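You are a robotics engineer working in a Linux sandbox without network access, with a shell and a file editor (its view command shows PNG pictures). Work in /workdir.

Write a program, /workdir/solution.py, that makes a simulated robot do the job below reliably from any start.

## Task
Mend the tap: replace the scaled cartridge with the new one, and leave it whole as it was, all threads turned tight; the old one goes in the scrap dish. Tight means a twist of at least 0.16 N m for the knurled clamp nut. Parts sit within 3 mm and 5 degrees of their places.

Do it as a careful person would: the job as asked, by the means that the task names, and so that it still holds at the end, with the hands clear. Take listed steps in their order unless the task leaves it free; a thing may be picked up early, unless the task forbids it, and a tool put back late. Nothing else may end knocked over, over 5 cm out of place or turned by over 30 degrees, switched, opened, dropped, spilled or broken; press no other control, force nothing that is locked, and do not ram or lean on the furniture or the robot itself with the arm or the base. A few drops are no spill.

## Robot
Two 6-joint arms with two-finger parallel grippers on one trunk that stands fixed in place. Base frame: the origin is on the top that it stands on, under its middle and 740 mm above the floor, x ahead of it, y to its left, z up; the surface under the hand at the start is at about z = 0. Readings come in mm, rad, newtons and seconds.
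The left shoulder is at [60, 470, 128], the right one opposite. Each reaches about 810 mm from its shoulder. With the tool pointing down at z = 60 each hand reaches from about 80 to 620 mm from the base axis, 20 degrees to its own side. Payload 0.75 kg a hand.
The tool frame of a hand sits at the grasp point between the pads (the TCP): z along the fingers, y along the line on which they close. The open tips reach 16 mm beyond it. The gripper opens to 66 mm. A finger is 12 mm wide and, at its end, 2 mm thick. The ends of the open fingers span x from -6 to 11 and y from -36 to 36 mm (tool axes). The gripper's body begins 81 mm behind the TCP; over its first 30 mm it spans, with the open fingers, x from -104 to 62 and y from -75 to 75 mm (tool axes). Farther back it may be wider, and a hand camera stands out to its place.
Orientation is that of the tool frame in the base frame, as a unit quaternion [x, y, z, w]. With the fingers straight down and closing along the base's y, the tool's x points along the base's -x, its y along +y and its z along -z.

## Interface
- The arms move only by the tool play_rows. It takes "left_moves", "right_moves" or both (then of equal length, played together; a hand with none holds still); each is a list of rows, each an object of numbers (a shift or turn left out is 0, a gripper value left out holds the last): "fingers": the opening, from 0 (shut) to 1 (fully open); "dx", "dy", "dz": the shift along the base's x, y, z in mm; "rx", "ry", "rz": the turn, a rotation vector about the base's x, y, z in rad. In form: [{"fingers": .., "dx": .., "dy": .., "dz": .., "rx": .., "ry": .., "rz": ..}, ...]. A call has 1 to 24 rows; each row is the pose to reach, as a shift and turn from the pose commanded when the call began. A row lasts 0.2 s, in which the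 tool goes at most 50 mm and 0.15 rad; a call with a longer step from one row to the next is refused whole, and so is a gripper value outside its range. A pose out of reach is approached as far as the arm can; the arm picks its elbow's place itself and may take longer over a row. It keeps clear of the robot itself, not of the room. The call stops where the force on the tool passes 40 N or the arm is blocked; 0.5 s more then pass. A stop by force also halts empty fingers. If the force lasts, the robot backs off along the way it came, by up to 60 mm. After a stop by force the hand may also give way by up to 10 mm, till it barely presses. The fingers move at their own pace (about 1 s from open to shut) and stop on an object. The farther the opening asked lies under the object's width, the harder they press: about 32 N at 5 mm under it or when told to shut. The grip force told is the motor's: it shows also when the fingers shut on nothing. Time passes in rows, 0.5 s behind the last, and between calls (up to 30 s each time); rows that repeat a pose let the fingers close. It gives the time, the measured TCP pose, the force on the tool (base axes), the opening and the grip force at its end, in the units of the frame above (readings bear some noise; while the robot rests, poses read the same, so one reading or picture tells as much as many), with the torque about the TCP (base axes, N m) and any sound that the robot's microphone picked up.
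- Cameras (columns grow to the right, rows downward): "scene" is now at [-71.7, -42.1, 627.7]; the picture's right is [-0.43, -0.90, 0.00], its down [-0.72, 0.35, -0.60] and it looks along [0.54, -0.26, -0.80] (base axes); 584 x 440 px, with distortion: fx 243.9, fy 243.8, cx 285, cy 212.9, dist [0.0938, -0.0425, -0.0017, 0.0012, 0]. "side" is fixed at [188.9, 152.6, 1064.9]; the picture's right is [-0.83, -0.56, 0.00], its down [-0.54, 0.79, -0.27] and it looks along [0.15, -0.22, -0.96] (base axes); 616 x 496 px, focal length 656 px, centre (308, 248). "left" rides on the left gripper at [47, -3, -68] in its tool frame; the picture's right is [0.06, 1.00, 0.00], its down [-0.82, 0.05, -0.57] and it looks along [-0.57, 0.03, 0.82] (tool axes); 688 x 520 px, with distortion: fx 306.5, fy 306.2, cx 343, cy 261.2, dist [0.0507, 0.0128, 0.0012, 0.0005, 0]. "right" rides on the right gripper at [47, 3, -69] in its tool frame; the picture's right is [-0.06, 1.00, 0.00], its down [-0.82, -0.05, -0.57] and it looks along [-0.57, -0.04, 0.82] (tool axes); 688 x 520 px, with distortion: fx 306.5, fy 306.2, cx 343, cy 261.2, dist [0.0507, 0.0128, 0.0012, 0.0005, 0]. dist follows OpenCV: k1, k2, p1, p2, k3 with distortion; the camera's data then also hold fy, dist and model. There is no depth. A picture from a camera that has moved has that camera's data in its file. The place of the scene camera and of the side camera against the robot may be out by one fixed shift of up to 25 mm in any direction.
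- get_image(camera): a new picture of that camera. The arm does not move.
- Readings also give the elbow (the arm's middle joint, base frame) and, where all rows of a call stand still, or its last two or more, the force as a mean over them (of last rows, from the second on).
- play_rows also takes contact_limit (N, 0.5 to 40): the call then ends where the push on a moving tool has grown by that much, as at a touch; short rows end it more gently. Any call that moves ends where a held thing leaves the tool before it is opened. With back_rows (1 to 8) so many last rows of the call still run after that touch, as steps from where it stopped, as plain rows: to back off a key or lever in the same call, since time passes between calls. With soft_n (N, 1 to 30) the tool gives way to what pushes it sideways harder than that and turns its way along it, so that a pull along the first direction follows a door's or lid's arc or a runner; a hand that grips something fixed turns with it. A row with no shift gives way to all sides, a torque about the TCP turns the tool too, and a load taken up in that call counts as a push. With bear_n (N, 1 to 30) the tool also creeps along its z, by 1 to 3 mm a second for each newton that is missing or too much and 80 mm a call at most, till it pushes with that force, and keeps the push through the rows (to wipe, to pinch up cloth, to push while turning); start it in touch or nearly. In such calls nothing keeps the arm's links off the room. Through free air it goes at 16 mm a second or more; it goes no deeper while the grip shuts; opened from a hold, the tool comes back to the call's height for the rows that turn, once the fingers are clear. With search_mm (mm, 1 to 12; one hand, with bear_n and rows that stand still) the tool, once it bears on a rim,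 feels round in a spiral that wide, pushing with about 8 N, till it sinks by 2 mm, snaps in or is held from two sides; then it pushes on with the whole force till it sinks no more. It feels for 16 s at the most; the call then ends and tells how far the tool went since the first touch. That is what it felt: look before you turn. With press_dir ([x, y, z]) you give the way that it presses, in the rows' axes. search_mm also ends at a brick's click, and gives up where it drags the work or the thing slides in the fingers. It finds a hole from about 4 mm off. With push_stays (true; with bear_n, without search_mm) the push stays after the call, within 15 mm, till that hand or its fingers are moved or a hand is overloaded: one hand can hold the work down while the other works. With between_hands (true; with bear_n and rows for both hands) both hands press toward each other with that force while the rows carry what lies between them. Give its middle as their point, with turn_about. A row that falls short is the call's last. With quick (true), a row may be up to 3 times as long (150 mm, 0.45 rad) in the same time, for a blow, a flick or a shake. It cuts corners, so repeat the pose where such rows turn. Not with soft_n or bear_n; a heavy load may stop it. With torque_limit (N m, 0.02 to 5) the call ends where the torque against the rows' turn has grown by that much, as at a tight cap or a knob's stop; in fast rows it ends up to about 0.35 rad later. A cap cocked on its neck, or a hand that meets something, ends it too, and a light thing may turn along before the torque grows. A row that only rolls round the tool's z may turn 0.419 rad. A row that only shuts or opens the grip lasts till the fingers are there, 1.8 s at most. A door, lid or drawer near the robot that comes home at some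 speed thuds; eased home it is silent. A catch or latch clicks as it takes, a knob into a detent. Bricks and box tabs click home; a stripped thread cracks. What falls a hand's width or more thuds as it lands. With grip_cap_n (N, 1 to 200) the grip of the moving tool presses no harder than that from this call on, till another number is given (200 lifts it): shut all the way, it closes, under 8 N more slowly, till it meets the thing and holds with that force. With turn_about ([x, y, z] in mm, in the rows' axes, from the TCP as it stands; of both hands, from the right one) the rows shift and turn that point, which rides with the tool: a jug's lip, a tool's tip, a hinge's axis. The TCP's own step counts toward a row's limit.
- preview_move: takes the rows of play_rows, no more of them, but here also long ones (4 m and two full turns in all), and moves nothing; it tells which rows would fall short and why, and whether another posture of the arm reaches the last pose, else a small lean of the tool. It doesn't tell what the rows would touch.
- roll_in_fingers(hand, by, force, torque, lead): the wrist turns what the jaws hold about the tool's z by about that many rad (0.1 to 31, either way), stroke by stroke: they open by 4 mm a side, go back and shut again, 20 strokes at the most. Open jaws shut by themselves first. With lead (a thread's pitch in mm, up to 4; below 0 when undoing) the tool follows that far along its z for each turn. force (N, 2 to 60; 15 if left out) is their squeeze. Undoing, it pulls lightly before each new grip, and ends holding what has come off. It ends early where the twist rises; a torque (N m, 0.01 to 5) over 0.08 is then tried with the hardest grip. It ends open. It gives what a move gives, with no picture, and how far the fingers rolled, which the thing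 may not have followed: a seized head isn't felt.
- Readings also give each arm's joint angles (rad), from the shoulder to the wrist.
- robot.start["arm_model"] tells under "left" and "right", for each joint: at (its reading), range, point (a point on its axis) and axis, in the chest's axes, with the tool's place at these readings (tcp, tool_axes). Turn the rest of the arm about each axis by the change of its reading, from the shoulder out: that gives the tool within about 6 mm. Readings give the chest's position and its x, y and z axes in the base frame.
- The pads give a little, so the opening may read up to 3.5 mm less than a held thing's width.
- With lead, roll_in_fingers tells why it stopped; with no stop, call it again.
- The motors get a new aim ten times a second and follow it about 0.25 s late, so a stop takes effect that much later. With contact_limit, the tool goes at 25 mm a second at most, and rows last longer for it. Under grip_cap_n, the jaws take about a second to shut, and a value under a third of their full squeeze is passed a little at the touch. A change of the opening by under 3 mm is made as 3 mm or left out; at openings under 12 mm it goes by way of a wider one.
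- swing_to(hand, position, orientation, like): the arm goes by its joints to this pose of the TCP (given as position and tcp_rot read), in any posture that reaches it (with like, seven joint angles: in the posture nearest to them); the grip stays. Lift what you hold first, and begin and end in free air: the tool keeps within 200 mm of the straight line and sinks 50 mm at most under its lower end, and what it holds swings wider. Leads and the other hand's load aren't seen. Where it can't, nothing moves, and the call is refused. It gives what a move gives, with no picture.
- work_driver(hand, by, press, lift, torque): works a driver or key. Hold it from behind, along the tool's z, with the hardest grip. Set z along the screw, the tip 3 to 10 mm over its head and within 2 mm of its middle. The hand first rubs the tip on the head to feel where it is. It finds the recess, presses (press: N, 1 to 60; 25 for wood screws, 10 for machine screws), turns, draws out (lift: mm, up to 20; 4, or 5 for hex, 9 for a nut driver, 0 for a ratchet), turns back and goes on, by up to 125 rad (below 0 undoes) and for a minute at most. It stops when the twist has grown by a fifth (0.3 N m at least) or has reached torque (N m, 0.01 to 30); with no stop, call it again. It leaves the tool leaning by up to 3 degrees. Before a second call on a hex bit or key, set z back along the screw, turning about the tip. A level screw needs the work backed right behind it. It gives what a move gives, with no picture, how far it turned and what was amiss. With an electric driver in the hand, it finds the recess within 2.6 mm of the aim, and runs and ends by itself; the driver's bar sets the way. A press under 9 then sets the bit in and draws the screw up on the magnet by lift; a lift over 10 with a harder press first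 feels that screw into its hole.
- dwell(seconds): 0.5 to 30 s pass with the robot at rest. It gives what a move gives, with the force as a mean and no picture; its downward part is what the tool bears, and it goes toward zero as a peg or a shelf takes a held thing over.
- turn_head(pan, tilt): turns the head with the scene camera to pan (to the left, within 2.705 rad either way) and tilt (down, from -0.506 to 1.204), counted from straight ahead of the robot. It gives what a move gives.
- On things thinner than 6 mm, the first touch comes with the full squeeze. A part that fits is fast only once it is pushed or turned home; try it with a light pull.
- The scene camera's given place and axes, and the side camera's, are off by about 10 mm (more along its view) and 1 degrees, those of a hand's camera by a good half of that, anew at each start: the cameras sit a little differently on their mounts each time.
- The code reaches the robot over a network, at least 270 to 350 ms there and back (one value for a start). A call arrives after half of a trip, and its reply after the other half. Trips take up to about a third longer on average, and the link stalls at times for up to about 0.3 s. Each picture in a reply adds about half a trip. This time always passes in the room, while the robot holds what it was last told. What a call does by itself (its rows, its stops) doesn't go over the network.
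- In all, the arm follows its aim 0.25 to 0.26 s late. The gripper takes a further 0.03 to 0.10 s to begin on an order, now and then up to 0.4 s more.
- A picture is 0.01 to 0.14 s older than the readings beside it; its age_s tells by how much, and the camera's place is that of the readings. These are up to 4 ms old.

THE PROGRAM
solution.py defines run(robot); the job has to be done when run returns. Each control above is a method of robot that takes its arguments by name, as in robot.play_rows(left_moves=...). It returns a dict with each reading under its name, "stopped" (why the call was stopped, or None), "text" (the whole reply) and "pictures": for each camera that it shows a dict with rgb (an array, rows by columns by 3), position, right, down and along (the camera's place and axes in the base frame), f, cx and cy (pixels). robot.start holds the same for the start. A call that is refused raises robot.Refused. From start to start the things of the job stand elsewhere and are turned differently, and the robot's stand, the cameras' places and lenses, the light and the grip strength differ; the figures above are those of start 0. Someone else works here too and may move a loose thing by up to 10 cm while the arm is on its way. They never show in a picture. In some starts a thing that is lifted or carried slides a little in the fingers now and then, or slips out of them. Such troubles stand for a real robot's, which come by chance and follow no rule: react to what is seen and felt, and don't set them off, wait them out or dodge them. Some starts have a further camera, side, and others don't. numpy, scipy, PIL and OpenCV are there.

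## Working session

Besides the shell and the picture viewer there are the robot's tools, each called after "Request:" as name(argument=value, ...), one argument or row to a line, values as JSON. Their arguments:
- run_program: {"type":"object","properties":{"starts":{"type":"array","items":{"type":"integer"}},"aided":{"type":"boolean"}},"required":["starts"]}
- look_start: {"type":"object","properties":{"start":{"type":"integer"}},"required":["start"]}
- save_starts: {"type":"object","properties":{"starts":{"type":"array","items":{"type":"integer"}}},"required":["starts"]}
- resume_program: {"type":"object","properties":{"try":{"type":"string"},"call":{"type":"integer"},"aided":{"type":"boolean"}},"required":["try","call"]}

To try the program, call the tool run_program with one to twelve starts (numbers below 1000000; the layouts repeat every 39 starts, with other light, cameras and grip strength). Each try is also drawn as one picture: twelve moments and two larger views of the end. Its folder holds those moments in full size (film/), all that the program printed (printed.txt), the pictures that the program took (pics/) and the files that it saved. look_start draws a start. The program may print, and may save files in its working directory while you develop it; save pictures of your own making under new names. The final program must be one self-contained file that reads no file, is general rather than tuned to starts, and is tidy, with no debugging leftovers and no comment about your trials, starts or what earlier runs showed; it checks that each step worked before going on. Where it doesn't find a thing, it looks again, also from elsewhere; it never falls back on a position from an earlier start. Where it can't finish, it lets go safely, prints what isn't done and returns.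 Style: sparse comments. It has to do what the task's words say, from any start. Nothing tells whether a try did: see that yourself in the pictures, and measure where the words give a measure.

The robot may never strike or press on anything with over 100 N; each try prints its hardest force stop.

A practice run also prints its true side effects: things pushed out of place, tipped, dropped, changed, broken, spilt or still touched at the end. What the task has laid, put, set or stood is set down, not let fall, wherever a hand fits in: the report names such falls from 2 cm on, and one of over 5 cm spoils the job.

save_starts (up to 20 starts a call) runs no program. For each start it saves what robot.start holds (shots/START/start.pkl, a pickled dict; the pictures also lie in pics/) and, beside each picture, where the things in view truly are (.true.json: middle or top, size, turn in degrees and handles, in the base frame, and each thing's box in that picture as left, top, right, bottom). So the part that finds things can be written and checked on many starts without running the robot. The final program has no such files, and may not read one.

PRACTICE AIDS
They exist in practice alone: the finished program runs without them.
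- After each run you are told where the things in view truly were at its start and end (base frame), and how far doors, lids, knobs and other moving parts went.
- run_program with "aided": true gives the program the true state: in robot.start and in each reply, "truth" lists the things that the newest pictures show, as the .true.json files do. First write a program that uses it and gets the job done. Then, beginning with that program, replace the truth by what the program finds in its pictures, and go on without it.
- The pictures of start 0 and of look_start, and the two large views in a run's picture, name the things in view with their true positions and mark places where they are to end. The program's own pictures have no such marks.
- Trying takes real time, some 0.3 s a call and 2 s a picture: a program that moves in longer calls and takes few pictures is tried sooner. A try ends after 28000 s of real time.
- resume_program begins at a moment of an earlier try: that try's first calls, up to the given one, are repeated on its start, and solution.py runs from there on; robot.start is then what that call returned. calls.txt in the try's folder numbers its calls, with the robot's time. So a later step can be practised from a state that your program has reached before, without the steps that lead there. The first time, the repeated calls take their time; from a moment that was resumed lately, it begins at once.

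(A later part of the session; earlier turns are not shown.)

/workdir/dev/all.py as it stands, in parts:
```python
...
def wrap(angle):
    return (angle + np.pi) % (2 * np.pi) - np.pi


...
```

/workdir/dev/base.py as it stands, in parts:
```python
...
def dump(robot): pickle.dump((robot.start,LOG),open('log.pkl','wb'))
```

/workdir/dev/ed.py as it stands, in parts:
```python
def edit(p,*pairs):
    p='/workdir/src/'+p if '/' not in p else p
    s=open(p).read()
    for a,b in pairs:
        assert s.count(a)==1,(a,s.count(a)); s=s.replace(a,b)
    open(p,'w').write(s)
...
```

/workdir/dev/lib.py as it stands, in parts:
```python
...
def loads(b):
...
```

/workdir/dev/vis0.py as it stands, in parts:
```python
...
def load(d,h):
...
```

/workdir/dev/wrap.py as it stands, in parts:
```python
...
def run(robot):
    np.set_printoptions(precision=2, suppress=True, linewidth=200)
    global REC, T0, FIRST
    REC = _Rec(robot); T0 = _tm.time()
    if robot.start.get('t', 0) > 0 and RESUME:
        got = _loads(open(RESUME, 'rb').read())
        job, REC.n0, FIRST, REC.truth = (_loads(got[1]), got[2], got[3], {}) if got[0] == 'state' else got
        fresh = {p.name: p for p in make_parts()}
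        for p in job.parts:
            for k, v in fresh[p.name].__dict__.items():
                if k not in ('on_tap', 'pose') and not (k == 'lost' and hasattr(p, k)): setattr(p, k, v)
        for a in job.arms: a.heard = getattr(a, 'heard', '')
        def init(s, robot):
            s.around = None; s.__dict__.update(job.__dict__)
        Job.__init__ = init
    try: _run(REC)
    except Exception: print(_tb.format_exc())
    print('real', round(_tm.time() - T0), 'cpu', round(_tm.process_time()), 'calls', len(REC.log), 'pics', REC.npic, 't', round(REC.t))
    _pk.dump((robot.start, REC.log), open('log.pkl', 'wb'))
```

```bash
cd /workdir && cat src/e_job.py
```

```text
TILTS = np.radians([0, 4, 8, 12, 16, 21, 27])
ALONG_X, ALONG_Y, ALONG_Z, ABOUT_X, ABOUT_Y = np.eye(6)[:5]
ROCKING = [0.18 * ABOUT_X, 0.18 * ABOUT_Y]
CLEAR_HEIGHT = 80.0
LEAST_OUTLINE, LEAST_COLOUR = 0.33, 0.45


class Bench:
    """Knows where things stand, looks at them, and moves the hands between them."""

    def __init__(self, robot):
        self.robot = robot
        self.arms = [Arm(robot, side) for side in ("left", "right")]
        self.survey = Survey()
        self.parts = make_parts()
        self.body, self.lever, self.shroud, self.ring, self.nut, self.collar, self.old, self.new, self.dish = self.parts
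        for part in self.parts[:7]:
            part.put_on_tap()
        self.facing_known = False
        self.arm = self.held = self.in_hand = self.around = None

    def where(self, part):
        if part is self.held:
            return self.arm.pose @ self.in_hand
        return self.survey.tap @ part.pose if part.on_tap else part.pose

    def standing(self, without=None):
        return [(part, self.where(part)) for part in self.parts if part is not without and part.pose is not None]

    def stack_top(self, without=None):
        return max(p.pose[2, 3] + p.height for p in self.parts if p.on_tap and p not in (without, self.held))

    def on_axis(self, part, height):
        """The part's pose at a height over the tap, in line with what it has to pass."""
        guide = (self.new if self.new.on_tap and part in (self.collar, self.ring, self.lever) else self.body).pose
        return self.survey.tap @ flat(*(guide[:2, 3] + guide[:2, 2] * (min(height, part.entry) - guide[2, 3])), 0, height)

    def posts(self, without=None, column=True):
        posts = [POLE, placed(self.survey.tap, PLATE_POSTS)]
        if not self.facing_known:
            posts.append(placed(flat(*self.survey.x[Survey.PLATE]), [(0, 0, 125, 200)]))
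        for part, pose in self.standing(without):
            if part is not self.held and (column or not part.on_tap or part is self.body):
                posts.append(placed(pose, part.posts if column or not part.on_tap else part.posts[2:]))
        return np.vstack(posts)

    def home(self, arm):
        return frame(arm.shoulder + (240, 0, 200), downward(0.0))

    def use(self, arm):
        if self.arm not in (arm, None):
            self.travel(self.home(self.arm))
        self.arm = arm

    def travel(self, pose, opening=None):
        arm = self.arm
        points = hand_points(max(arm.width, opening or 0))
        if self.held:
            points = np.vstack([points, load_points(self.held, self.in_hand)])
        arm.follow(route(arm, pose, points, self.posts(), self.survey.board), opening)

    def picture(self, arm=None):
        camera = arm.side if arm else "scene"
        return Picture(self.robot.get_image(camera=camera)["pictures"][camera], arm)

    def take_in(self, picture, things=("board", "plate"), search=False):
        """Updates the survey; if the tap is in view but not where it was, it is sought."""
        survey = self.survey
        before = survey.x.copy(), survey.cov.copy()
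        blockers = self.standing() if self.facing_known else ()
        agree = 0
        if not search:
            agree, shown = survey.update(picture, things, None, blockers)["plate"]
            dbg("   look", agree, shown, survey.tap[:2, 3], np.degrees(heading(survey.tap[:3, 0])), survey.x[survey.SWAY] * 1e3)
            if shown < 24 or agree > 0.45 * shown:
                return shown >= 15 and agree > 0.45 * shown
            survey.x, survey.cov = before[0].copy(), before[1].copy()
            survey.doubt_tap(60)
        guess = survey.search_plate(picture)[1]
        better, shown = survey.update(picture, things, {"plate": guess})["plate"]
        dbg("   search", better, shown, survey.tap[:2, 3], guess)
        if better > max(35, agree + 15, 0.5 * shown):
            return True
        survey.x, survey.cov = before
        survey.place(picture)
        return False

    def look(self):
        self.survey.doubt_tap(1.0)
        picture = self.picture(self.arm)
        self.take_in(picture)
        for part, pose in self.standing(self.held):
            if not part.on_tap and not part.lost and self.is_gone(part, picture):
                self.find(part, [picture], pose[:3, 3])
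        return picture

    def is_gone(self, part, picture):
        """Whether the picture shows bare board where the part should be."""
        bare, shown = part.colour_match(picture, part.pose, [(radius, z, "green") for radius, z, _ in part.faces])
        return bare > 0.8 and shown > 0.8

    def viewpoints(self, arm, centre, count):
        """Poses that show a place in postures as different as can be."""
        rng, n = np.random.default_rng(1), 1500
        outward = heading(centre - arm.shoulder)
        lean = outward + rng.normal(0, 0.7, n)
        axes = turn(2, lean) @ turn(1, -rng.uniform(0, 0.6, n)) @ downward(outward - lean + rng.uniform(-1.9, 1.9, n))
        sight = unit(np.c_[rng.uniform(-0.4, -0.22, n), rng.uniform(-0.2, 0.2, n), np.ones(n)])
        sight = sight * rng.uniform(240, 370, (n, 1)) + arm.given_mount[:3, 3]
        poses = frame(centre - (axes @ sight[..., None])[..., 0], axes)
        q = arm.joints(poses)
        room = clearance(arm, q, hand_points(FULL_OPEN), self.posts(), self.survey.board)
        good = np.flatnonzero((arm.spare(q) > 0.2) & (room > 35) & (poses[:, 2, 3] > 130))
        if len(good) < count:
            return []
        chosen = [good[np.argmax(np.minimum(room[good], 75) - 30 * np.abs(q[good, 5]))]]
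        while len(chosen) < count:
            apart = norm((q[good, None] - q[chosen]) * (2, 1.5, 1, 1.5, 1.5, 0.6)).min(1)
            chosen.append(good[apart.argmax()])
        return poses[chosen[:1] + sorted(chosen[1:], key=lambda i: q[i, 5])]

    def overview(self):
        """Finds board and tap with the head camera."""
        survey = self.survey
        for pan, tilt in ((0.0, 0.95), (0.3, 1.05), (-0.3, 0.85)):
            self.robot.turn_head(pan=pan, tilt=tilt)
            picture = self.picture()
            survey.place(picture)
            board = picture.find_rectangle(BOARD_HALF, BOARD_TOP, "green", np.radians(np.arange(-30, 31, 2)))[1]
            plate = survey.search_plate(picture)[1]
            survey.x[Survey.BOARD], survey.x[Survey.PLATE] = board, plate
            if survey.update(picture, guess={"board": board, "plate": plate})["plate"][0] >= 35:
                return picture
            survey.__init__()
        raise Trouble("the tap was not found")

    def calibrate(self):
        """Looks at tap and board from many sides, to learn where the hands and the things truly are."""
        for arm in self.arms:
            arm.swing(self.home(arm))
        pictures, everything = [self.overview()], ("board", "plate", "fingers")
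        for arm in sorted(self.arms, key=lambda a: -norm(a.shoulder - self.survey.tap[:3, 3])):
            self.use(arm)
            seen = 0
            for pose in self.viewpoints(arm, np.r_[self.survey.x[Survey.PLATE][:2], PLATE_TOP], 8):
                self.travel(pose)
                picture = self.picture(arm)
                if self.take_in(picture, everything, search=seen < 2):
                    pictures.append(picture)
                    seen += 1
                if seen == 3 and not self.facing_known:
                    self.find_facing(pictures[-3:])
            if seen < 4:
                raise Trouble("the " + arm.side + " hand's camera did not find the tap")
        self.survey.cov = np.diag(Survey.DOUBT**2)
        for picture in pictures:
            self.take_in(picture, everything if picture.arm else everything[:2])
        dbg("calib", np.degrees(self.survey.x[:6]), self.survey.x[6:9], np.degrees(self.survey.x[12:18]), self.survey.x[18:21])
        for picture in pictures:
            self.survey.place(picture)
        for part in (self.dish, self.new):
            if not self.find(part, pictures):
                self.seek(part, self.survey.board[:3, 3])
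        return True

    def find_facing(self, pictures):
        """The plate looks the same from both ends; the column stands nearer to one."""
        scores = []
        for _ in range(2):
            self.survey.x[Survey.PLATE][2] += np.pi
            for picture in pictures:
                self.survey.place(picture)
            scores.append(sum(part.fit(picture, self.where(part), [3 * ALONG_X, 3 * ALONG_Y], first=5)[1]
                              for picture in pictures for part in (self.lever, self.shroud)))
        dbg("facing", np.array(scores))
        self.survey.x[Survey.PLATE][2] += np.pi * (scores[0] > scores[1])
        self.facing_known = True

    def measure(self, part, picture, pose, ways, pivot=None, first=9):
        """The part's pose near the given one, and a score that is zero if it isn't there."""
        start = pose
        pose, outline = part.fit(picture, pose, ways, pivot, first, self.standing(part))
        colour = part.colour_match(picture, pose)[0]
        spin = lever_turn(picture, pose) if part is self.lever else 0.0
        dbg("   measure", part.name, "outline", outline, "colour", colour, (pose - start)[:3, 3], "tilt", np.degrees(pose[:2, 2]), "spin", np.degrees(spin), "at", pose[:3, 3])
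        if outline < LEAST_OUTLINE or colour < LEAST_COLOUR:
            return pose, 0.0
        return pose @ flat(0, 0, spin), outline

    def confirm(self, part, picture, across=7.0, height=0.0):
        """Whether a standing part is seen about where it should be; notes its place."""
        pose, ways = self.where(part), [across * ALONG_X, across * ALONG_Y]
        if part.on_tap and part in (self.old, self.new):
            pose, ways = self.on_axis(part, pose[2, 3]), ROCKING
        pose, score = self.measure(part, picture, pose, ways + [height * ALONG_Z] * (height > 0))
        if score:
            part.pose = np.linalg.inv(self.survey.tap) @ pose if part.on_tap else pose
        return score > 0

    def expect(self, part, picture, across=7.0, height=0.0):
        if not self.confirm(part, picture, across, height):
            part.lost = True
            raise Mishap("the " + part.name + " isn't where it should be")

    def find(self, part, pictures, near=None):
        """Searches pictures for a loose part standing on the board."""
        if part is self.dish:
            return self.find_dish(pictures)
        places = grid(*[np.arange(-half - 20, half + 20, 3.0) for half in BOARD_HALF], [BOARD_TOP]).reshape(-1, 3)
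        places, posts = apply(self.survey.board, places), self.posts(part)
        if near is not None:
            places = places[norm(places - near) < 150]
        places = places[(norm(places[:, None, :2] - posts[:, :2]) - posts[:, 2]).min(1) > min(part.radius, 20) - 25]
        scores = part.search(pictures, places)
        yaw = heading((self.survey.tap if part.pose is None else part.pose)[:3, 0])
        for _ in range(4):
            if scores.max(initial=0) < 0.3:
                break
            close = norm(places - places[scores.argmax()]) < part.radius
            pose = flat(*places[close & (scores > 0.93 * scores.max())].mean(0)[:2], yaw, BOARD_TOP)
            dbg("  find", part.name, scores.max(), pose[:2, 3])
            score = 1.0
            if len(pictures) == 1:
                pose, score = self.measure(part, pictures[0], pose, [7 * ALONG_X, 7 * ALONG_Y])
            if score:
                part.on_tap, part.pose, part.lost = False, pose, False
                return True
            scores[close] = 0
        return False

    def find_dish(self, pictures):
        found = [picture.find_rectangle(DISH_HALF, 26, "red", np.radians(np.arange(0, 90, 6))) for picture in pictures]
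        best = np.argmax([score for score, _ in found])
        pose = flat(*found[best][1], BOARD_TOP)
        seen = found[best][0] > 0.22 and self.dish.colour_match(pictures[best], pose)[0] > LEAST_COLOUR
        dbg("  find dish", found[best], self.dish.colour_match(pictures[best], pose))
        if seen:
            self.dish.pose, self.dish.lost = pose, False
        return seen

    def find_on_tap(self, part, picture):
        pose, score = self.measure(part, picture, self.on_axis(part, part.seat + 7), [5 * ALONG_X, 5 * ALONG_Y, 10 * ALONG_Z], first=11)
        if score:
            part.on_tap, part.pose, part.lost = True, np.linalg.inv(self.survey.tap) @ pose, False
        return score > 0

    def locate(self, part):
        """Finds a lost part again."""
        near, picture = self.where(part)[:3, 3] * (1, 1, 0), self.look()
        at_tap = part.edges and norm(near - self.survey.tap[:3, 3]) < 60
        if not (at_tap and self.find_on_tap(part, picture) or self.find(part, [picture], near)):
            self.seek(part, near + BOARD_TOP * UP, at_tap)

    def seek(self, part, near, at_tap=False):
        """Looks for a part from several sides, first near a place, then all over the board."""
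        centres = [near] + list(apply(self.survey.board, [(0, y, BOARD_TOP) for y in (-220, 0, 220)]))
        for centre in centres:
            self.use(min(self.arms, key=lambda arm: norm(arm.shoulder - centre)))
            for pose in self.viewpoints(self.arm, centre, 3):
                self.travel(pose, FULL_OPEN)
                picture = self.look()
                if self.find(part, [picture]) or at_tap and self.find_on_tap(part, picture):
                    return
        raise Trouble("the " + part.name + " was not found")

    def look_in_hand(self):
        """Measures how the held part sits between the fingers."""
        picture, part, tool = self.look(), self.held, self.arm.pose
        x, y, z = np.c_[tool[:3, :3].T, np.zeros((3, 3))]
        pitch, best = np.roll(y, 3), 0.0
        # A turn in the fingers is believed only where it fits clearly better.
        for ways in ([4 * x, y, 4 * z], [4 * x, y, 4 * z, 0.1 * pitch], [10 * x, 10 * z, 0.3 * pitch]):
            pose, score = self.measure(part, picture, self.where(part), ways, self.arm.tips, 7)
            if score > best + 0.015 + 0.25 / part.height:
                best, self.in_hand = score, np.linalg.inv(tool) @ pose
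        dbg("   in hand", self.in_hand[:3, 3], np.degrees(self.in_hand[:2, 2]), "width", self.arm.width)
        tru(part)
        if not best:
            raise Mishap("the " + part.name + " isn't seen between the fingers")
        return picture
```

```bash
cd /workdir && cat src/f_job.py
```

```text
THREAD_LENGTH = 4.6
STROKE = 5.6
SNUG, TIGHT = 0.2, 0.45
FIRM, FIRMEST = 25.0, 30.0
NUT_GRIP = np.array([1.5, 0.0, TIP])


class Job(Bench):
    """Takes the tap apart and builds it up again."""

    def clear_height(self, part, on_tap):
        """The height at which fingertips, or a held part, pass over the part's place."""
        return max(self.stack_top(part), self.rest(part) + part.height) + 10 if on_tap else CLEAR_HEIGHT + 13

    def rest(self, part):
        """The height at which a part comes to rest when it is put on."""
        return part.seat + THREAD_LENGTH * (part is self.nut)

    def lifts(self, part, on_tap):
        """How far above its grasp the hand must be to leave the place, empty and loaded."""
        foot = part.seat if on_tap else BOARD_TOP
        return (self.clear_height(part, on_tap) - foot - part.tip,
                self.stack_top(part) + 10 - foot if on_tap else CLEAR_HEIGHT)

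    def opening(self, part):
        return min(FULL_OPEN, 2 * part.radius + 18)

    def workable(self, arm, part, poses, on_tap, yaw, tilt, room=12.0):
        """Whether the hand has reach and room to grip the part at these poses, and to rise from there."""
        grasp = grasp_pose(part, poses, yaw, tilt)
        q = arm.joints(np.stack([grasp, shifted(grasp, max(self.lifts(part, on_tap)) * UP)]))
        good = (arm.spare(q) > room / 120).all(0)
        posts, points = self.posts(part, column=not on_tap), hand_points(self.opening(part))
        good[good] = (clearance(arm, q[:, good], points, posts, self.survey.board) > room).all(0)
        if len(part.limb):
            fingers = apply(np.linalg.inv(poses) @ grasp, points[points[:, 2] > -30])
            good &= (norm(fingers[..., None, :2] - part.posts[2:, :2]) - part.limb[:, 1]).min((-1, -2)) > 0.4 * room
        return good

    def plan(self, part, targets, costs, onto_tap=False, arms=None, steep=False):
        """The cheapest hand, grasp and target with which a part can be carried, or None."""
        source, best = self.where(part), None
        tilts = TILTS[TILTS < 0.3] if (part.on_tap or onto_tap) and not steep else TILTS
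        for arm in arms or self.arms:
            outward = heading(source[:3, 3] - arm.shoulder)
            swing, tilt = grid(np.radians(np.arange(-150, 151, 15)), tilts).reshape(-1, 2).T
            good = self.workable(arm, part, source, part.on_tap, outward + swing, tilt)
            yaw, tilt = outward + swing[good], tilt[good]
            cost = 250 * tilt + 10 * swing[good]**2 + 15 * (arm is not self.arm)
            if len(part.limb):
                cost += 20 * np.cos(yaw - heading(source[:3, 0]))
            total = cost[:, None] + costs + 0.2 * np.maximum(norm(targets[:, :3, 3] - arm.shoulder) - 480, 0)
            order = np.argsort(total, axis=None)
            for batch in np.array_split(order, len(order) // 400 + 1):
                i, j = np.unravel_index(batch, total.shape)
                spin = heading(targets[j, :3, 0]) - heading(source[:3, 0])
                good = self.workable(arm, part, targets[j], onto_tap, yaw[i] + spin, tilt[i])
                if good.any():
                    i, j = i[good][0], j[good][0]
                    if best is None or total[i, j] < best[0]:
                        best = total[i, j], arm, yaw[i], tilt[i], targets[j]
                    break
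        return best and best[1:]

    def gaps(self, part, spots):
        """The room between the part, standing at each spot, and the other things."""
        own, posts = apply(spots, part.posts[:, :3] * (1, 1, 0))[..., :2], self.posts(part)
        return (norm(own[:, :, None] - posts[:, :2]) - posts[:, 2] - part.posts[:, 2, None]).min((1, 2))

    def free_spots(self, part):
        """Places on the board where a part can stand, and what speaks against each."""
        local = grid(*[np.arange(-half + 40, half - 39, 15.0) for half in BOARD_HALF], [BOARD_TOP]).reshape(-1, 3)
        spots = frame(apply(self.survey.board, local), turn(2, heading(self.survey.tap[:3, 0])))
        gap = self.gaps(part, spots)
        costs = 0.1 * norm(spots[:, :2, 3] - self.survey.tap[:2, 3]) + 1.5 * np.maximum(65 - gap, 0)
        if part is not self.new and not self.new.on_tap:
            own = apply(spots, part.posts[:, :3] * (1, 1, 0))[..., :2]
            costs += 1.5 * np.maximum(130 - norm(own - self.new.pose[:2, 3]).min(1), 0)
        return spots[gap > 22], costs[gap > 22]

    def plan_relay(self, part, target):
        """A plan that brings the part to where the hand nearer to the target can take it over."""
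        giver, taker = sorted(self.arms, key=lambda arm: -norm(arm.shoulder - target[:3, 3]))
        spots, costs = self.free_spots(part)
        far = norm(spots[:, :3, 3] - taker.shoulder)
        nearer = far < min(620, norm(self.where(part)[:3, 3] - taker.shoulder) - 30 + 1e3 * part.on_tap)
        return self.plan(part, spots[nearer], (costs + 0.6 * np.maximum(far - 460, 0))[nearer], arms=[giver])

    def approach(self, part, arm, yaw, tilt):
        """Brings the open fingers round a part."""
        self.use(arm)
        was, above = self.where(part), self.lifts(part, part.on_tap)[0] * UP
        self.travel(shifted(grasp_pose(part, was, yaw, tilt), above), self.opening(part))
        self.expect(part, self.look())
        tru(part)
        now = self.where(part)
        if norm((now - was)[:3, 3]) > 12 or norm((now - was)[:3, 0]) > 0.15:
            raise Mishap("the " + part.name + " has been moved")
        if not self.workable(arm, part, now[None], part.on_tap, np.array([yaw]), np.array([tilt]), 3.0):
            raise Mishap("there is no room to grip the " + part.name)
        grasp, height = grasp_pose(part, now, yaw, tilt), min(3.0, 0.2 * part.height)
        arm.settle(shifted(grasp, above), PAD, 3.0, 9.0)
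        self.around = part
        arm.settle(shifted(grasp, 1.5 * UP), PAD, 2.0, 3.0)
        self.expect(part, self.look(), 4.0)
        arm.settle(grasp_pose(part, self.where(part), yaw, tilt), PAD, 1.2, height)

    def take(self, part, arm, yaw, tilt):
        self.approach(part, arm, yaw, tilt)
        above = shifted(arm.pose, self.lifts(part, part.on_tap)[1] * UP)
        arm.grip(0, 25 if part.height < 10 else 200)
        dbg("   grip", arm.width, arm.squeeze)
        if not -5 < arm.width - 2 * part.radius < 2:
            raise Mishap("the fingers missed the " + part.name)
        self.held, self.in_hand = part, np.linalg.inv(arm.pose) @ self.where(part)
        self.in_hand[1, 3] = 0
        if part.on_tap:
            self.pull_off(part)
        arm.slide(above, 7.0)
        part.on_tap, self.around = False, None
        self.look_in_hand()

    def pull_off(self, part):
        for _, force in self.arm.drive(1, 8.0):
            if force > (10 if part is self.nut else FIRMEST):
                break
            if self.where(part)[2, 3] > min(part.entry, part.seat + 18):
                return
        raise Mishap("the " + part.name + " won't come off")

    def holding_at(self, pose):
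        return pose @ np.linalg.inv(self.in_hand)

    def hover(self, pose, across, height):
        """Brings the held part to a pose in free air."""
        self.arm.settle(self.holding_at(pose), self.in_hand[:3, 3], across, height)

    def let_go(self, on_tap, height):
        """Leaves the held part standing at a height."""
        part, pose = self.held, self.where(self.held)
        pose = flat(*pose[:2, 3], heading(pose[:3, 0]), height)
        part.on_tap, part.pose = on_tap, np.linalg.inv(self.survey.tap) @ pose if on_tap else pose
        self.held, self.around = None, part
        self.withdraw()

    def withdraw(self):
        """Opens the fingers and rises clear of the part that they are round."""
        arm, part = self.arm, self.around
        arm.relax()
        arm.grip(self.opening(part))
        rise = self.clear_height(part, part.on_tap) - arm.tips[2]
        arm.slide(shifted(arm.pose, max(rise, 0) * UP))
        self.around = None

    def set_down(self, spot):
        part = self.held
        self.hover(shifted(spot, 3.5 * UP), 3.0, 3.0)
        for lag, _ in self.arm.drive(-1, 3.0):
            gap = self.where(part)[2, 3] - spot[2, 3]
            if lag > 2.8 + 6 * (gap > 2.5) or gap < -8:
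                break
        dbg("   down at", self.where(part)[:3, 3])
        self.let_go(False, spot[2, 3])
        self.expect(part, self.look())
        tru(part)

    def can_stand(self, spots, room):
        """Whether the held part can be set down at the spots."""
        tool = self.holding_at(spots)
        yaw, tilt = heading(-tool[:, :3, 0]), np.arcsin(-tool[:, 2, 0])
        return self.workable(self.arm, self.held, spots, False, yaw, tilt, room) & (self.gaps(self.held, spots) > room)

    def park(self, spot):
        self.travel(self.holding_at(shifted(spot, CLEAR_HEIGHT * UP)))
        self.look_in_hand()
        if not self.can_stand(spot[None], 3.0):
            raise Mishap("the place for the " + self.held.name + " is taken")
        self.set_down(spot)

    def dish_spot(self):
        return frame(self.dish.pose[:3, 3] * (1, 1, 0) + DISH_FLOOR * UP, self.where(self.old)[:3, :3])

    def scrap(self, spot):
        self.travel(self.holding_at(shifted(spot, CLEAR_HEIGHT * UP)))
        self.dish.lost = not self.find_dish([self.look_in_hand()])
        if self.dish.lost:
            raise Mishap("the scrap dish isn't seen")
        if norm(self.dish_spot()[:3, 3] - spot[:3, 3]) > 20:
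            raise Mishap("the scrap dish has been moved")
        self.set_down(frame(self.dish_spot()[:3, 3], spot[:3, :3]))

    def push_on(self, part, aim):
        """Lowers the held part onto the tap; False if it lands on a rim."""
        arm, sliding = self.arm, 0.0
        for _, force in arm.drive(-1, 8.0 if part is self.shroud else 4.0, apply(self.holding_at(aim), [PAD])[0]):
            height = self.where(part)[2, 3]
            if height > part.entry - 2.5:
                if force > 7:
                    return False
            elif force > FIRM or height < part.seat - 3 or "snap" in arm.heard:
                break
            elif part.snaps or part.ledge and height > self.rest(part) + 1.2:
                sliding = max(force, 0.0)
            elif force > min(sliding + 5, 18):
                break
        return True

    def fit_on(self, _):
        arm, part = self.arm, self.held
        above = self.holding_at(self.on_axis(part, self.stack_top() + 10))
        self.travel(above)
        self.look_in_hand()
        self.hover(self.on_axis(part, self.stack_top() + 10), 2.0, 6.0)
        arm.heard = ""
        for aside in np.vstack([np.zeros((2, 3)), circle(1.0, 0, 5), circle(2.0, 0, 8)]):
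            if self.where(part)[2, 3] > part.entry + 20:
                self.hover(self.on_axis(part, part.entry + 10), 1.5, 4.0)
                self.look_in_hand()
            aim = shifted(self.on_axis(part, part.entry + 4), aside)
            self.hover(aim, 0.4, 2.5)
            if self.push_on(part, aim):
                self.let_go(True, max(self.where(part)[2, 3], self.rest(part)))
                return self.check_seat(part)
            arm.relax()
            arm.slide(shifted(arm.pose, (part.entry + 12 - self.where(part)[2, 3]) * UP))
            self.look_in_hand()
        if self.new.on_tap:
            self.free_hand()
            self.travel(above)
            self.find_stem(self.look())
        raise Mishap("the " + part.name + " won't go on")

    def check_seat(self, part):
        """Makes sure that a part sits in its place, pushing it down if it isn't home."""
        for pushes in range(3):
            picture = self.look()
            self.expect(part, picture, 4.0, 8.0)
            tru(part, self.body, self.new)
            proud = part.pose[2, 3] - self.rest(part)
            home = "snap" in self.arm.heard if part.snaps else proud < 1.8
            if home or not part.ledge or pushes == 2:
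                break
            self.push_down(part)
        if proud > 2.5 or part is self.lever and abs(heading(part.pose[:3, 0])) > 0.06:
            raise Mishap("the " + part.name + " isn't in its place")
        part.pose = flat(*part.pose[:2, 3], 0, self.rest(part))
        self.confirm(part, picture, 2.0)
        if part is not self.lever:
            self.find_stem(picture)

    def push_down(self, part):
        """Pushes a part to its seat with the fingertips."""
        arm, (radius, height) = self.arm, part.ledge
        axes, self.around = arm.pose[:3, :3], part
        arm.grip(2 * radius - 1)
        arm.settle(frame(apply(self.where(part), [(height + 6) * UP])[0] - axes @ PAD, axes), PAD, 0.5, 2.5)
        for _, force in arm.drive(-1, aim=self.on_axis(part, part.seat + height)[:3, 3]):
            if force > FIRMEST or arm.tips[2] < part.seat + height - 4 or "snap" in arm.heard:
                break
        arm.relax()
        arm.slide(shifted(arm.pose, 6 * UP))
        part.pose[2, 3] = (part.pose[2, 3] + part.seat) / 2
        self.withdraw()

    def find_stem(self, picture):
        """Notes how the new cartridge leans, since the parts above it go over its stem."""
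        ways = np.array(ROCKING) * (0.22 if self.nut.on_tap else 1)
        pose, score = self.new.fit(picture, self.on_axis(self.new, self.new.seat), ways, others=self.standing(self.new))
        dbg("   stem", score, np.degrees(pose[:2, 2]))
        if score > LEAST_OUTLINE:
            self.new.pose = np.linalg.inv(self.survey.tap) @ pose

    def options(self, part, deliver):
        """Plans for a part, best first, each with what is to be done at its end."""
        if deliver == self.park:
            for steep in (False, True):
                yield self.plan(part, *self.free_spots(part), steep=steep), deliver
            return
        target = self.dish_spot() if deliver == self.scrap else self.on_axis(part, part.seat)
        direct = partial(self.plan, part, target[None], np.zeros(1), deliver == self.fit_on)
        yield direct(), deliver
        yield self.plan_relay(part, target), self.park
        yield direct(steep=True), deliver
        yield self.plan(part, *self.free_spots(part), steep=True), self.park

    def carry(self, part, deliver):
        """One go at bringing a part to the board, the dish or the tap. False if it only got part of the way."""
        for plan, finish in self.options(part, deliver):
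            if plan:
                arm, yaw, tilt, target = plan
                dbg(" plan", part.name, finish.__name__, arm.side, np.degrees([yaw, tilt]), target[:3, 3])
                self.take(part, arm, yaw, tilt)
                finish(target)
                return finish == deliver
        raise Trouble("no hand can carry the " + part.name)

    @contextmanager
    def at_nut(self):
        """Has the open fingers round the nut meanwhile."""
        arm = min(self.arms, key=lambda arm: norm(arm.shoulder - self.survey.tap[:3, 3]))
        yaw = np.full(len(TILTS), heading(self.survey.tap[:3, 3] - arm.shoulder))
        tilt = TILTS[self.workable(arm, self.nut, self.where(self.nut), True, yaw, TILTS).argmax()]
        self.approach(self.nut, arm, yaw[0], tilt)
        way_in = arm.pose
        try:
            yield arm
        finally:
            self.release_nut(0.0)
            arm.slide(way_in)
            self.withdraw()

    def release_nut(self, roll):
        arm = self.arm
        if arm.width < 2 * self.nut.radius + 8:
            arm.relax()
            arm.grip(self.opening(self.nut))
        arm.roll(roll - arm.sense * arm.reading[5])

    def grip_nut(self, roll, force):
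        """Rolls the open hand to the start of a stroke, looks at the nut and grips it upright."""
        arm, nut = self.arm, self.nut

        def centre(across):
            axes = downward(heading(-arm.pose[:3, 0]))
            arm.settle(frame(self.survey.tap[:3, 3] + (nut.seat + nut.tip + 2) * UP - axes @ NUT_GRIP, axes), NUT_GRIP, across, 4.0)

        if arm.width > 2 * nut.radius + 8:
            centre(2.5)
        self.release_nut(roll)
        self.expect(nut, self.look(), 3.0, 3.0)
        tru(nut, self.body)
        centre(0.7)
        arm.grip(0, force)
        dbg("   grip", arm.width, arm.squeeze, arm.moment)
        if abs(arm.width - 2 * nut.radius + 1) > 3:
            raise Mishap("the fingers missed the clamp nut")

    def unscrew(self):
        with self.at_nut() as arm:
            for _ in range(4):
                self.grip_nut(STROKE / 2, 200)
                arm.roll(-STROKE)
                dbg("   stroke", arm.moment, arm.force, arm.width, arm.pose[:3, 3])
        self.nut.pose[2, 3] = self.rest(self.nut)

    def twist(self, angle, steps, torque):
        """Turns the nut clockwise, step by step; True once it resists with the torque."""
        for _ in range(steps):
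            if self.arm.moment[2] < torque:
                self.arm.roll(angle)
                dbg("   turn", self.arm.sense * self.arm.reading[5], self.arm.moment, self.arm.force, self.arm.width, self.arm.pose[2, 3])
        return self.arm.moment[2] >= torque

    def screw(self):
        """Runs the nut down with a light grip and tightens it with a hard one. True if it is tight and fully down."""
        tight = False
        with self.at_nut() as arm:
            for stroke in range(7):
                self.grip_nut(-STROKE / 2, 18)
                next(arm.drive(-1, 3.0))
                steps = 8 if stroke > 2 else 3
                if self.twist(STROKE / steps, steps, SNUG):
                    arm.grip(0)
                    tight = self.twist(0.04, 12, TIGHT)
                if tight:
                    break
        picture = self.look()
        self.expect(self.nut, picture, 3.0, 5.0)
        tru(self.nut, self.body, self.new)
        if not tight or self.nut.pose[2, 3] > self.nut.seat + 2:
            return False
        self.nut.pose[2, 3] = self.nut.seat
        self.find_stem(picture)
        return True

    def take_off(self, part):
        if part is self.nut and part.on_tap:
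            self.unscrew()
        return not part.on_tap or self.carry(part, self.park)

    def discard(self, part):
        return norm((self.where(part) - self.dish.pose)[:2, 3]) < 30 or self.carry(part, self.scrap)

    def put_on(self, part):
        if part is not self.nut:
            return self.carry(part, self.fit_on)
        if part.on_tap or self.carry(part, self.fit_on):
            if self.screw():
                return True
            self.take_off(part)
        return False

    def free_hand(self):
        """Leaves whatever is held in a safe place, and rises clear."""
        arm, part = self.arm, self.held
        if part:
            arm.play([arm.command] * 5)
            pose = self.where(part)
            on_tap = norm((pose - self.survey.tap)[:2, 3]) < 15 and pose[2, 3] < part.entry - 1
            if on_tap or arm.width < 2 * part.radius - 8:
                part.lost = True
                return self.let_go(on_tap, max(pose[2, 3], part.seat) if on_tap else BOARD_TOP)
            part.on_tap = False
            spots, costs = self.free_spots(part)
            costs = costs + 0.3 * norm(spots[:, :3, 3] - pose[:3, 3]) + 1e3 * ~self.can_stand(spots, 10.0)
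            self.travel(self.holding_at(shifted(spots[costs.argmin()], CLEAR_HEIGHT * UP)))
            self.set_down(spots[costs.argmin()])
        elif self.around:
            self.withdraw()

    def recover(self):
        self.free_hand()
        if self.arm:
            self.arm.swing(self.arm.command)
        for part in self.parts:
            if part.lost:
                self.locate(part)

    def persist(self, step):
        upset = False
        for _ in range(10):
            try:
                if upset:
                    self.recover()
                upset = False
                if step():
                    return
            except (Mishap, self.robot.Refused) as mishap:
                print("Trying again:", mishap)
                upset = True
        raise Trouble("it failed too often")

    def retire(self):
        self.free_hand()
        self.use(None)
        return True

    def steps(self):
        stack = [self.collar, self.nut, self.ring, self.shroud, self.lever]
        return ([("find the things", self.calibrate)]
                + [("take off the " + part.name, partial(self.take_off, part)) for part in stack[::-1]]
                + [("put the old cartridge in the scrap dish", partial(self.discard, self.old))]
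                + [("fit the " + part.name, partial(self.put_on, part)) for part in [self.new] + stack]
                + [("take the hands away", self.retire)])


def run(robot):
    job = Job(robot)
    steps = job.steps()
    for i, (_, step) in enumerate(steps):
        try:
            job.persist(step)
        except Trouble as trouble:
            print("Stopped:", trouble)
            print("Not done:", "; ".join(words for words, _ in steps[i:-1]))
            with suppress(Trouble, robot.Refused):
                job.retire()
            return
```

```bash
cd /workdir; cat dev/lib.py dev/v.py dev/ed.py dev/t12.py
```

```text
import sys,glob,pickle,json,time
_src=''.join(open(f).read() for f in sorted(glob.glob('/workdir/src/*.py')))
exec(compile(_src,'/workdir/dev/all.py','exec')); open('/workdir/dev/all.py','w').write(_src)
np.set_printoptions(precision=2,suppress=True,linewidth=200)
class Fake:
    def __init__(s,start): s.start=start
def draw(pic,uvs,name=None,scale=1):
    im=np.clip(pic.rgb,0,255).astype(np.uint8)[...,::-1].copy()
    im[pic.free<.5,0]=110
    im=cv2.resize(im,None,fx=scale,fy=scale,interpolation=cv2.INTER_CUBIC)
    for uv,c in uvs:
        for u in np.clip(uv.reshape(-1,2),-9,5000): cv2.circle(im,tuple((((u+.5)*scale-.5)*8).astype(int).tolist()),6,c,-1,cv2.LINE_AA,3)
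    if name: cv2.imwrite(name,im)
    return im
def tile(ims,cols,name='/workdir/dev/m.png',scale=1):
    H=max(i.shape[0] for i in ims);W=max(i.shape[1] for i in ims)
    ims=[cv2.copyMakeBorder(i,0,H-i.shape[0],0,W-i.shape[1],0) for i in ims]
    while len(ims)%cols: ims.append(ims[0]*0)
    cv2.imwrite(name,cv2.resize(np.vstack([np.hstack(ims[i:i+cols]) for i in range(0,len(ims),cols)]),None,fx=scale,fy=scale,interpolation=cv2.INTER_AREA))
def shots_truth(n):
    T={}
    for f in glob.glob(f'/workdir/shots/{n}/pics/*.true.json'):
        d=json.load(open(f)); d=d if isinstance(d,list) else d.get('things',d.get('truth'))
        for t in d:
            if 'centre' in t: T[t['name']]=t
    return T
def tru(*a): pass
def dbg(*a):
    if VERBOSE: print(*[np.round(x,2) if isinstance(x,(float,np.floating)) else x for x in a])
VERBOSE=False
def truejob(n):
    st=pickle.load(open(f'/workdir/shots/{n}/start.pkl','rb'));T=shots_truth(n)
    j=Job(Fake(st));S=j.survey
    yaw=np.radians(T['chrome shroud']['yaw']+180);S.x[S.PLATE]=*(np.array(T['chrome shroud']['centre'][:2])+20*np.array([np.cos(yaw),np.sin(yaw)])),yaw
    b=T.get('green work board',dict(centre=[335,-40],yaw=-92));S.x[S.BOARD]=*b['centre'][:2],np.radians(b['yaw']+90)
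    j.dish.pose=flat(*T['scrap dish']['centre'][:2],yaw,8);j.new.pose=flat(*T['new cartridge']['centre'][:2],yaw,8);j.facing_known=True
    return j
import io
def loads(b):
    class U(pickle.Unpickler):
        def persistent_load(s,x): return None if x in('NONE','REC') else globals().get(x)
    j=U(io.BytesIO(b)).load()
    job=j[0] if isinstance(j,tuple) else j
    for a in job.arms: a.heard=getattr(a,'heard','')
    fresh={p.name:p for p in make_parts()}
    for p in job.parts:
        for k,v in fresh[p.name].__dict__.items():
            if k not in('on_tap','pose'): setattr(p,k,v)
    return j
class Log:
    def __init__(s,run):
        s.start,s.L=pickle.load(open(glob.glob(f'/workdir/runs/{run}*/log.pkl')[0],'rb'))
        s.idx=[None]+[i for i,l in enumerate(s.L) if l[0]=='get_image']; s.n=len(s.idx)-1
    def get(s,k,job=None):
        name,a,r=s.L[s.idx[k]];j=loads(r['state']);cam=a['camera'];sh=dict(r['pictures'][cam]);sh['rgb']=cv2.imdecode(sh['rgb'],1)
        arm={a.side:a for a in j.arms}.get(cam);p=Picture(sh,arm);p.truth={t['name']:t for t in r.get('truth',[]) if 'centre' in t}
        j.survey.place(p)
        return j,p
def overlay(j,p,scale=1,parts=True):
    S=j.survey;cams=S.place(p);U=[]
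    m,_=S.marks(p,('board','plate'),3,j.standing())
    for t in('board','plate'):
        U.append((p.project(S.outline(p,t,cams[t])[0],cams[t]),(0,0,255)));U.append((m[t][1],(0,255,255)))
    if parts:
        for part,pose in j.standing():
            if not part.edges: continue
            pts=part.outline(pose,p.camera[:3,3])[0];pts=pts[in_sight(pts,p,j.standing(part))]
            if len(pts): U.append((p.project(pts),(255,0,255)))
    return draw(p,U,scale=scale)
def plot(series,W=480,H=380,title='',lines=False):
    im=np.full((H,W,3),255,np.uint8);A=np.vstack([np.c_[x,y] for x,y in series]);lo,hi=A.min(0),A.max(0);hi=hi+1e-9
    px=lambda p:tuple((np.array([35,H-20])+(p-lo)/(hi-lo)*(W-45,-(H-35))).astype(int).tolist())
    for d in(0,1):
        st=10**np.floor(np.log10((hi-lo)[d]/2.5));st*=5 if (hi-lo)[d]/st>12 else 1
        for v in np.arange(np.ceil(lo[d]/st)*st,hi[d],st):
            a,b=lo.copy(),hi.copy();a[d]=b[d]=v;cv2.line(im,px(a),px(b),(215,215,215) if abs(v)>1e-9 else (90,90,90));p=px(a)
            cv2.putText(im,'%g'%round(v,6),(p[0]-8,H-5) if d==0 else (0,p[1]),0,.38,(0,0,0))
    for (x,y),c in zip(series,[(0,0,255),(255,0,0),(0,160,0),(200,0,200),(0,160,200),(0,0,0)]*5):
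        P=[px(p) for p in np.c_[x,y]]
        for p in P: cv2.circle(im,p,1,c,-1)
        if lines: cv2.polylines(im,[np.array(P)],False,c,1,cv2.LINE_AA)
    cv2.putText(im,title,(40,12),0,.45,(0,0,0));return im
from lib import *
# v.py run cols scale crop|- pictures...
G=Log(sys.argv[1]);cols=int(sys.argv[2]);sc=float(sys.argv[3]);ims=[]
for k in sys.argv[5:]:
    raw=k[-1]=='r';k=int(k.strip('r'))
    j,p=G.get(k)
    if raw: im=cv2.resize(p.shot['rgb'][...,::-1],None,fx=max(sc,1),fy=max(sc,1),interpolation=cv2.INTER_CUBIC)
    else:
        j.survey.update(p,blockers=j.standing());im=overlay(j,p,max(sc,1))
    if sys.argv[4]!='-':
        a,b,c,d=(np.array(sys.argv[4].split(','),float)*max(sc,1)).astype(int);im=im[b:d,a:c].copy()
    cv2.putText(im,str(k),(3,22),0,.8,(0,255,255),2);ims.append(im)
tile(ims,cols,scale=min(sc,1))
def edit(p,*pairs):
    p='/workdir/src/'+p if '/' not in p else p
    s=open(p).read()
    for a,b in pairs:
        assert s.count(a)==1,(a,s.count(a)); s=s.replace(a,b)
    open(p,'w').write(s)
def between(p,a,b,new):
    p='/workdir/src/'+p if '/' not in p else p
    s=open(p).read();i=s.index(a);j=s.index(b,i+1) if b else len(s)
    open(p,'w').write(s[:i]+new+s[j:])
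from lib import *
import lib
# kinematic dry run of the whole job
def dry(n,noise=0.0):
    j=truejob(n);notes=[];st=dict(top=0,room=99,rows=0);rng=np.random.default_rng(n)
    j.robot.Refused=KeyError
    for a in j.arms:
        a.offset=rng.normal(0,.03,6)*(1,.3,.3,1.5,1,1.5);a.reading=a.joints(j.home(a));a.command=a.tool(a.reading)
    def follow(a,path,fingers=None):
        path=np.array(path);lo,hi=a.limits.T;r=path-a.offset
        if (r<lo+.01).any() or (r>hi-.01).any(): notes.append('LIMIT '+st['step'])
        st['top']=max(st['top'],a.tool(path)[:,2,3].max()*(st['step']!='take the hands away'));st['rows']+=len(path)
        a.reading=path[-1]-a.offset+rng.normal(0,noise,6);a.command=a.tool(a.reading)
        if fingers is not None:a.width=fingers
    Arm.follow=follow
    Arm.settle=lambda a,pose,*k:a.slide(pose)
    Arm.relax=lambda a:None;Arm.swing=lambda a,p:None;Arm.play=lambda a,*k,**kw:None
    def roll(a,angle): a.reading=a.reading+np.eye(6)[5]*angle*a.sense
    Arm.roll=roll
    def grip(a,opening,force=0): a.width=opening or 2*j.around.radius-1
    Arm.grip=grip
    def drive(a,way,longest=4,aim=None):
        a.slide(shifted(a.pose,way*3*UP));yield 20,1
    Arm.drive=drive
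    j.look=j.look_in_hand=lambda:None;j.expect=lambda *a:None;j.find_dish=lambda p:True;j.find_stem=lambda p:None
    j.pull_off=lambda p:j.arm.slide(shifted(j.arm.pose,18*UP))
    def push_on(part,aim): j.arm.slide(j.holding_at(j.on_axis(part,j.rest(part))));return True
    j.push_on=push_on
    j.check_seat=lambda part:setattr(part,'pose',flat(0,0,0,j.rest(part)))
    def twist(*a): j.nut.pose[2,3]=104;return True
    j.twist=twist
    route0=lib.route
    def route1(arm,goal,points,posts,board):
        rows=route0(arm,goal,points,posts,board)
        dense=np.concatenate([np.linspace(a,b,4)[1:] for a,b in zip([arm.q]+rows,rows)])
        c=clearance(arm,dense,points,posts,board).min()
        if c<st['room']: st['room']=c;st['where']=st['step']
        return rows
    lib.route=route1
    lib.print=lambda *a:notes.append(' '.join(map(str,a)))
    try:
        for name,step in j.steps()[1:]:
            st['step']=name;j.persist(step)
    except Trouble as e: notes.append('FAIL '+name+str(e))
    lib.route=route0
    sys.stdout.write(f"{n} top {st['top']:.0f} room {st['room']:.1f} ({st['where']}) rows {st['rows']} {notes}\n");sys.stdout.flush()
if __name__=='__main__':
    for n in map(int,sys.argv[1:]) if sys.argv[1:] else range(39): dry(n,0.002)
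```

```bash
cd /workdir/dev && python3 - <<'E'
from ed import *
edit('/workdir/dev/wrap.py',("""    _pk.dump((robot.start, REC.log), open('log.pkl', 'wb'))""","""    blob = _pk.dumps((robot.start, REC.log))
    for i in range(0, len(blob), 20_000_000): open(f'log.pkl.{i // 20_000_000:02d}', 'wb').write(blob[i:i + 20_000_000])"""))
edit('/workdir/dev/lib.py',("""pickle.load(open(glob.glob(f'/workdir/runs/{run}*/log.pkl')[0],'rb'))""","""pickle.loads(b''.join(open(f,'rb').read() for f in sorted(glob.glob(glob.glob(f'/workdir/runs/{run}*')[0]+'/log.pkl*'))))"""))
E
cd /workdir; ls -la runs/025_start59 | head -30; df -h /workdir | tail -1; nproc; grep -n "== 8" runs/025_start59/printed.txt; sed -n '/== 8/,$p' runs/025_start59/printed.txt | cut -c1-170 | head -70
```

```text
total 33344
drwxr-xr-x  2 agent agent     4096 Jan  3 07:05 .
drwxr-xr-x 32 agent agent     4096 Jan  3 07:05 ..
-rw-r--r--  1 agent agent     7106 Jan  1  1970 calls.txt
-rw-r--r--  1 agent agent    23851 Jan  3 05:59 ck00_0.pkl
-rw-r--r--  1 agent agent    24170 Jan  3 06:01 ck01_39.pkl
-rw-r--r--  1 agent agent    24357 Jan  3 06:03 ck02_68.pkl
-rw-r--r--  1 agent agent    24360 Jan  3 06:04 ck03_91.pkl
-rw-r--r--  1 agent agent    24360 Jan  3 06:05 ck04_118.pkl
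-rw-r--r--  1 agent agent    24360 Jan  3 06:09 ck05_191.pkl
-rw-r--r--  1 agent agent    24360 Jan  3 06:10 ck06_217.pkl
-rw-r--r--  1 agent agent    24360 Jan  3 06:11 ck07_243.pkl
-rw-r--r--  1 agent agent    24358 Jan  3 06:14 ck08_315.pkl
-rw-r--r--  1 agent agent    24358 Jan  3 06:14 ck08_329.pkl
-rw-r--r--  1 agent agent  1338588 Jan  1  1970 film.png
-rw-r--r--  1 agent agent 32421829 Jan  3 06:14 log.pkl
-rw-r--r--  1 agent agent    34954 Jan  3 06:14 printed.txt
-rw-r--r--  1 agent agent    80998 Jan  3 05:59 solution.py
/dev/vda        252G  2.1G   80G   3% /
2
383: 315 p60  == 8 fit the thrust collar t 610 real 866
401: 329 p62  == 8 fit the thrust collar t 643 real 896
 315 p60  == 8 fit the thrust collar t 610 real 866
 315 p60   plan thrust collar fit_on left [-34.93   4.  ] [275.92 -22.96 134.  ]
 318 p61     look 8 8 [275.83 -22.98] 70.92 [ 0.21  0.71  0.8  -0.12  0.4  -0.15]
 318 p61     measure thrust collar outline 0.83 colour 1.0 [-0.15  0.03  0.  ] tilt [0. 0.] spin 0.0 at [372.94 251.46   8.  ]
 318 p61        settle 0 [-2.43 -1.13  5.19] [-0.44 -0.79  0.23]
 318 p61        settle 0 [ -2.43  -1.13 -74.31] [-0.44 -0.79  0.23]
 319 p61        settle 1 [-2.5   1.77 -4.68] [-0.16 -0.22  0.38]
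 320 p61        settle 2 [-0.86  1.62 -1.16] [-0.29 -0.51 -0.3 ]
 321 p62     look 0 0 [275.85 -22.97] 70.92 [ 0.17  0.74  0.72  0.07  0.32 -0.03]
 321 p62    find thrust collar 0.67 [510.48 235.58]
 321 p62     measure thrust collar outline 0.42 colour 0.96 [ 8.77 -3.24  0.  ] tilt [0. 0.] spin 0.0 at [519.25 232.34   8.  ]
 321 p62     measure thrust collar outline 0.42 colour 0.96 [-0.05  0.    0.  ] tilt [0. 0.] spin 0.0 at [519.2  232.34   8.  ]
 321 p62        settle 0 [145.4  -17.48  -2.64] [-0.28 -0.51 -0.31]
 322 p62        settle 1 [ 1.72  1.09 -0.96] [-0.11 -0.38  0.03]
 323 p62        settle 2 [ 0.93  1.   -0.84] [-0.19 -0.3   0.07]
 324 p62        settle 3 [ 0.57  0.34 -0.76] [-0.21 -0.29  0.  ]
 325 p62     grip 0.0 24.1
Trying again: the fingers missed the thrust collar
 329 p62  == 8 fit the thrust collar t 643 real 896
Stopped: no hand can carry the thrust collar
Not done: fit the thrust collar; fit the clamp nut; fit the limiter ring; fit the shroud; fit the lever
real 900 cpu 35 calls 330 pics 62 t 648
```

```bash
cd /workdir/dev && python3 v.py 025_start59 3 0.75 - 60r 61r 62r 63r 64r 59r 2>&1 | tail -3
```

```text
    name,a,r=s.L[s.idx[k]];j=loads(r['state']);cam=a['camera'];sh=dict(r['pictures'][cam]);sh['rgb']=cv2.imdecode(sh['rgb'],1)
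                 ~~~~~^^^
IndexError: list index out of range
```

```bash
cd /workdir/dev && python3 v.py 025_start59 2 1 - 61r 62r 2>&1 | tail -3; cd ..; grep -n -i -e moved -e "someone" runs/0[12]*/printed.txt | head; tail -20 runs/025_start59/calls.txt
```

```text
runs/018_start1/printed.txt:427:Trying again: the lever has been moved
runs/020_start6/printed.txt:324:Trying again: the scrap dish has been moved
runs/023_start39/printed.txt:356:Trying again: row 1 steps farther than a row can; nothing moved
runs/023_start39/printed.txt:357:Trying again: row 1 steps farther than a row can; nothing moved
runs/023_start39/printed.txt:358:Trying again: row 1 steps farther than a row can; nothing moved
runs/023_start39/printed.txt:359:Trying again: row 1 steps farther than a row can; nothing moved
runs/023_start39/printed.txt:360:Trying again: row 1 steps farther than a row can; nothing moved
runs/023_start39/printed.txt:361:Trying again: row 1 steps farther than a row can; nothing moved
runs/023_start39/printed.txt:362:Trying again: row 1 steps farther than a row can; nothing moved
runs/023_start39/printed.txt:363:Trying again: row 1 steps farther than a row can; nothing moved
311 604.4 s play_rows
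312 605.7 s play_rows
313 607.5 s play_rows
314 609.6 s play_rows
315 610.0 s get_image
316 615.9 s play_rows
317 620.0 s play_rows
318 620.3 s get_image
319 623.6 s play_rows
320 625.1 s play_rows
321 625.5 s get_image
322 630.2 s play_rows
323 631.8 s play_rows
324 633.3 s play_rows
325 635.9 s play_rows
326 637.2 s play_rows
327 639.3 s play_rows
328 642.1 s play_rows
329 643.2 s swing_to
330 647.8 s play_rows
```

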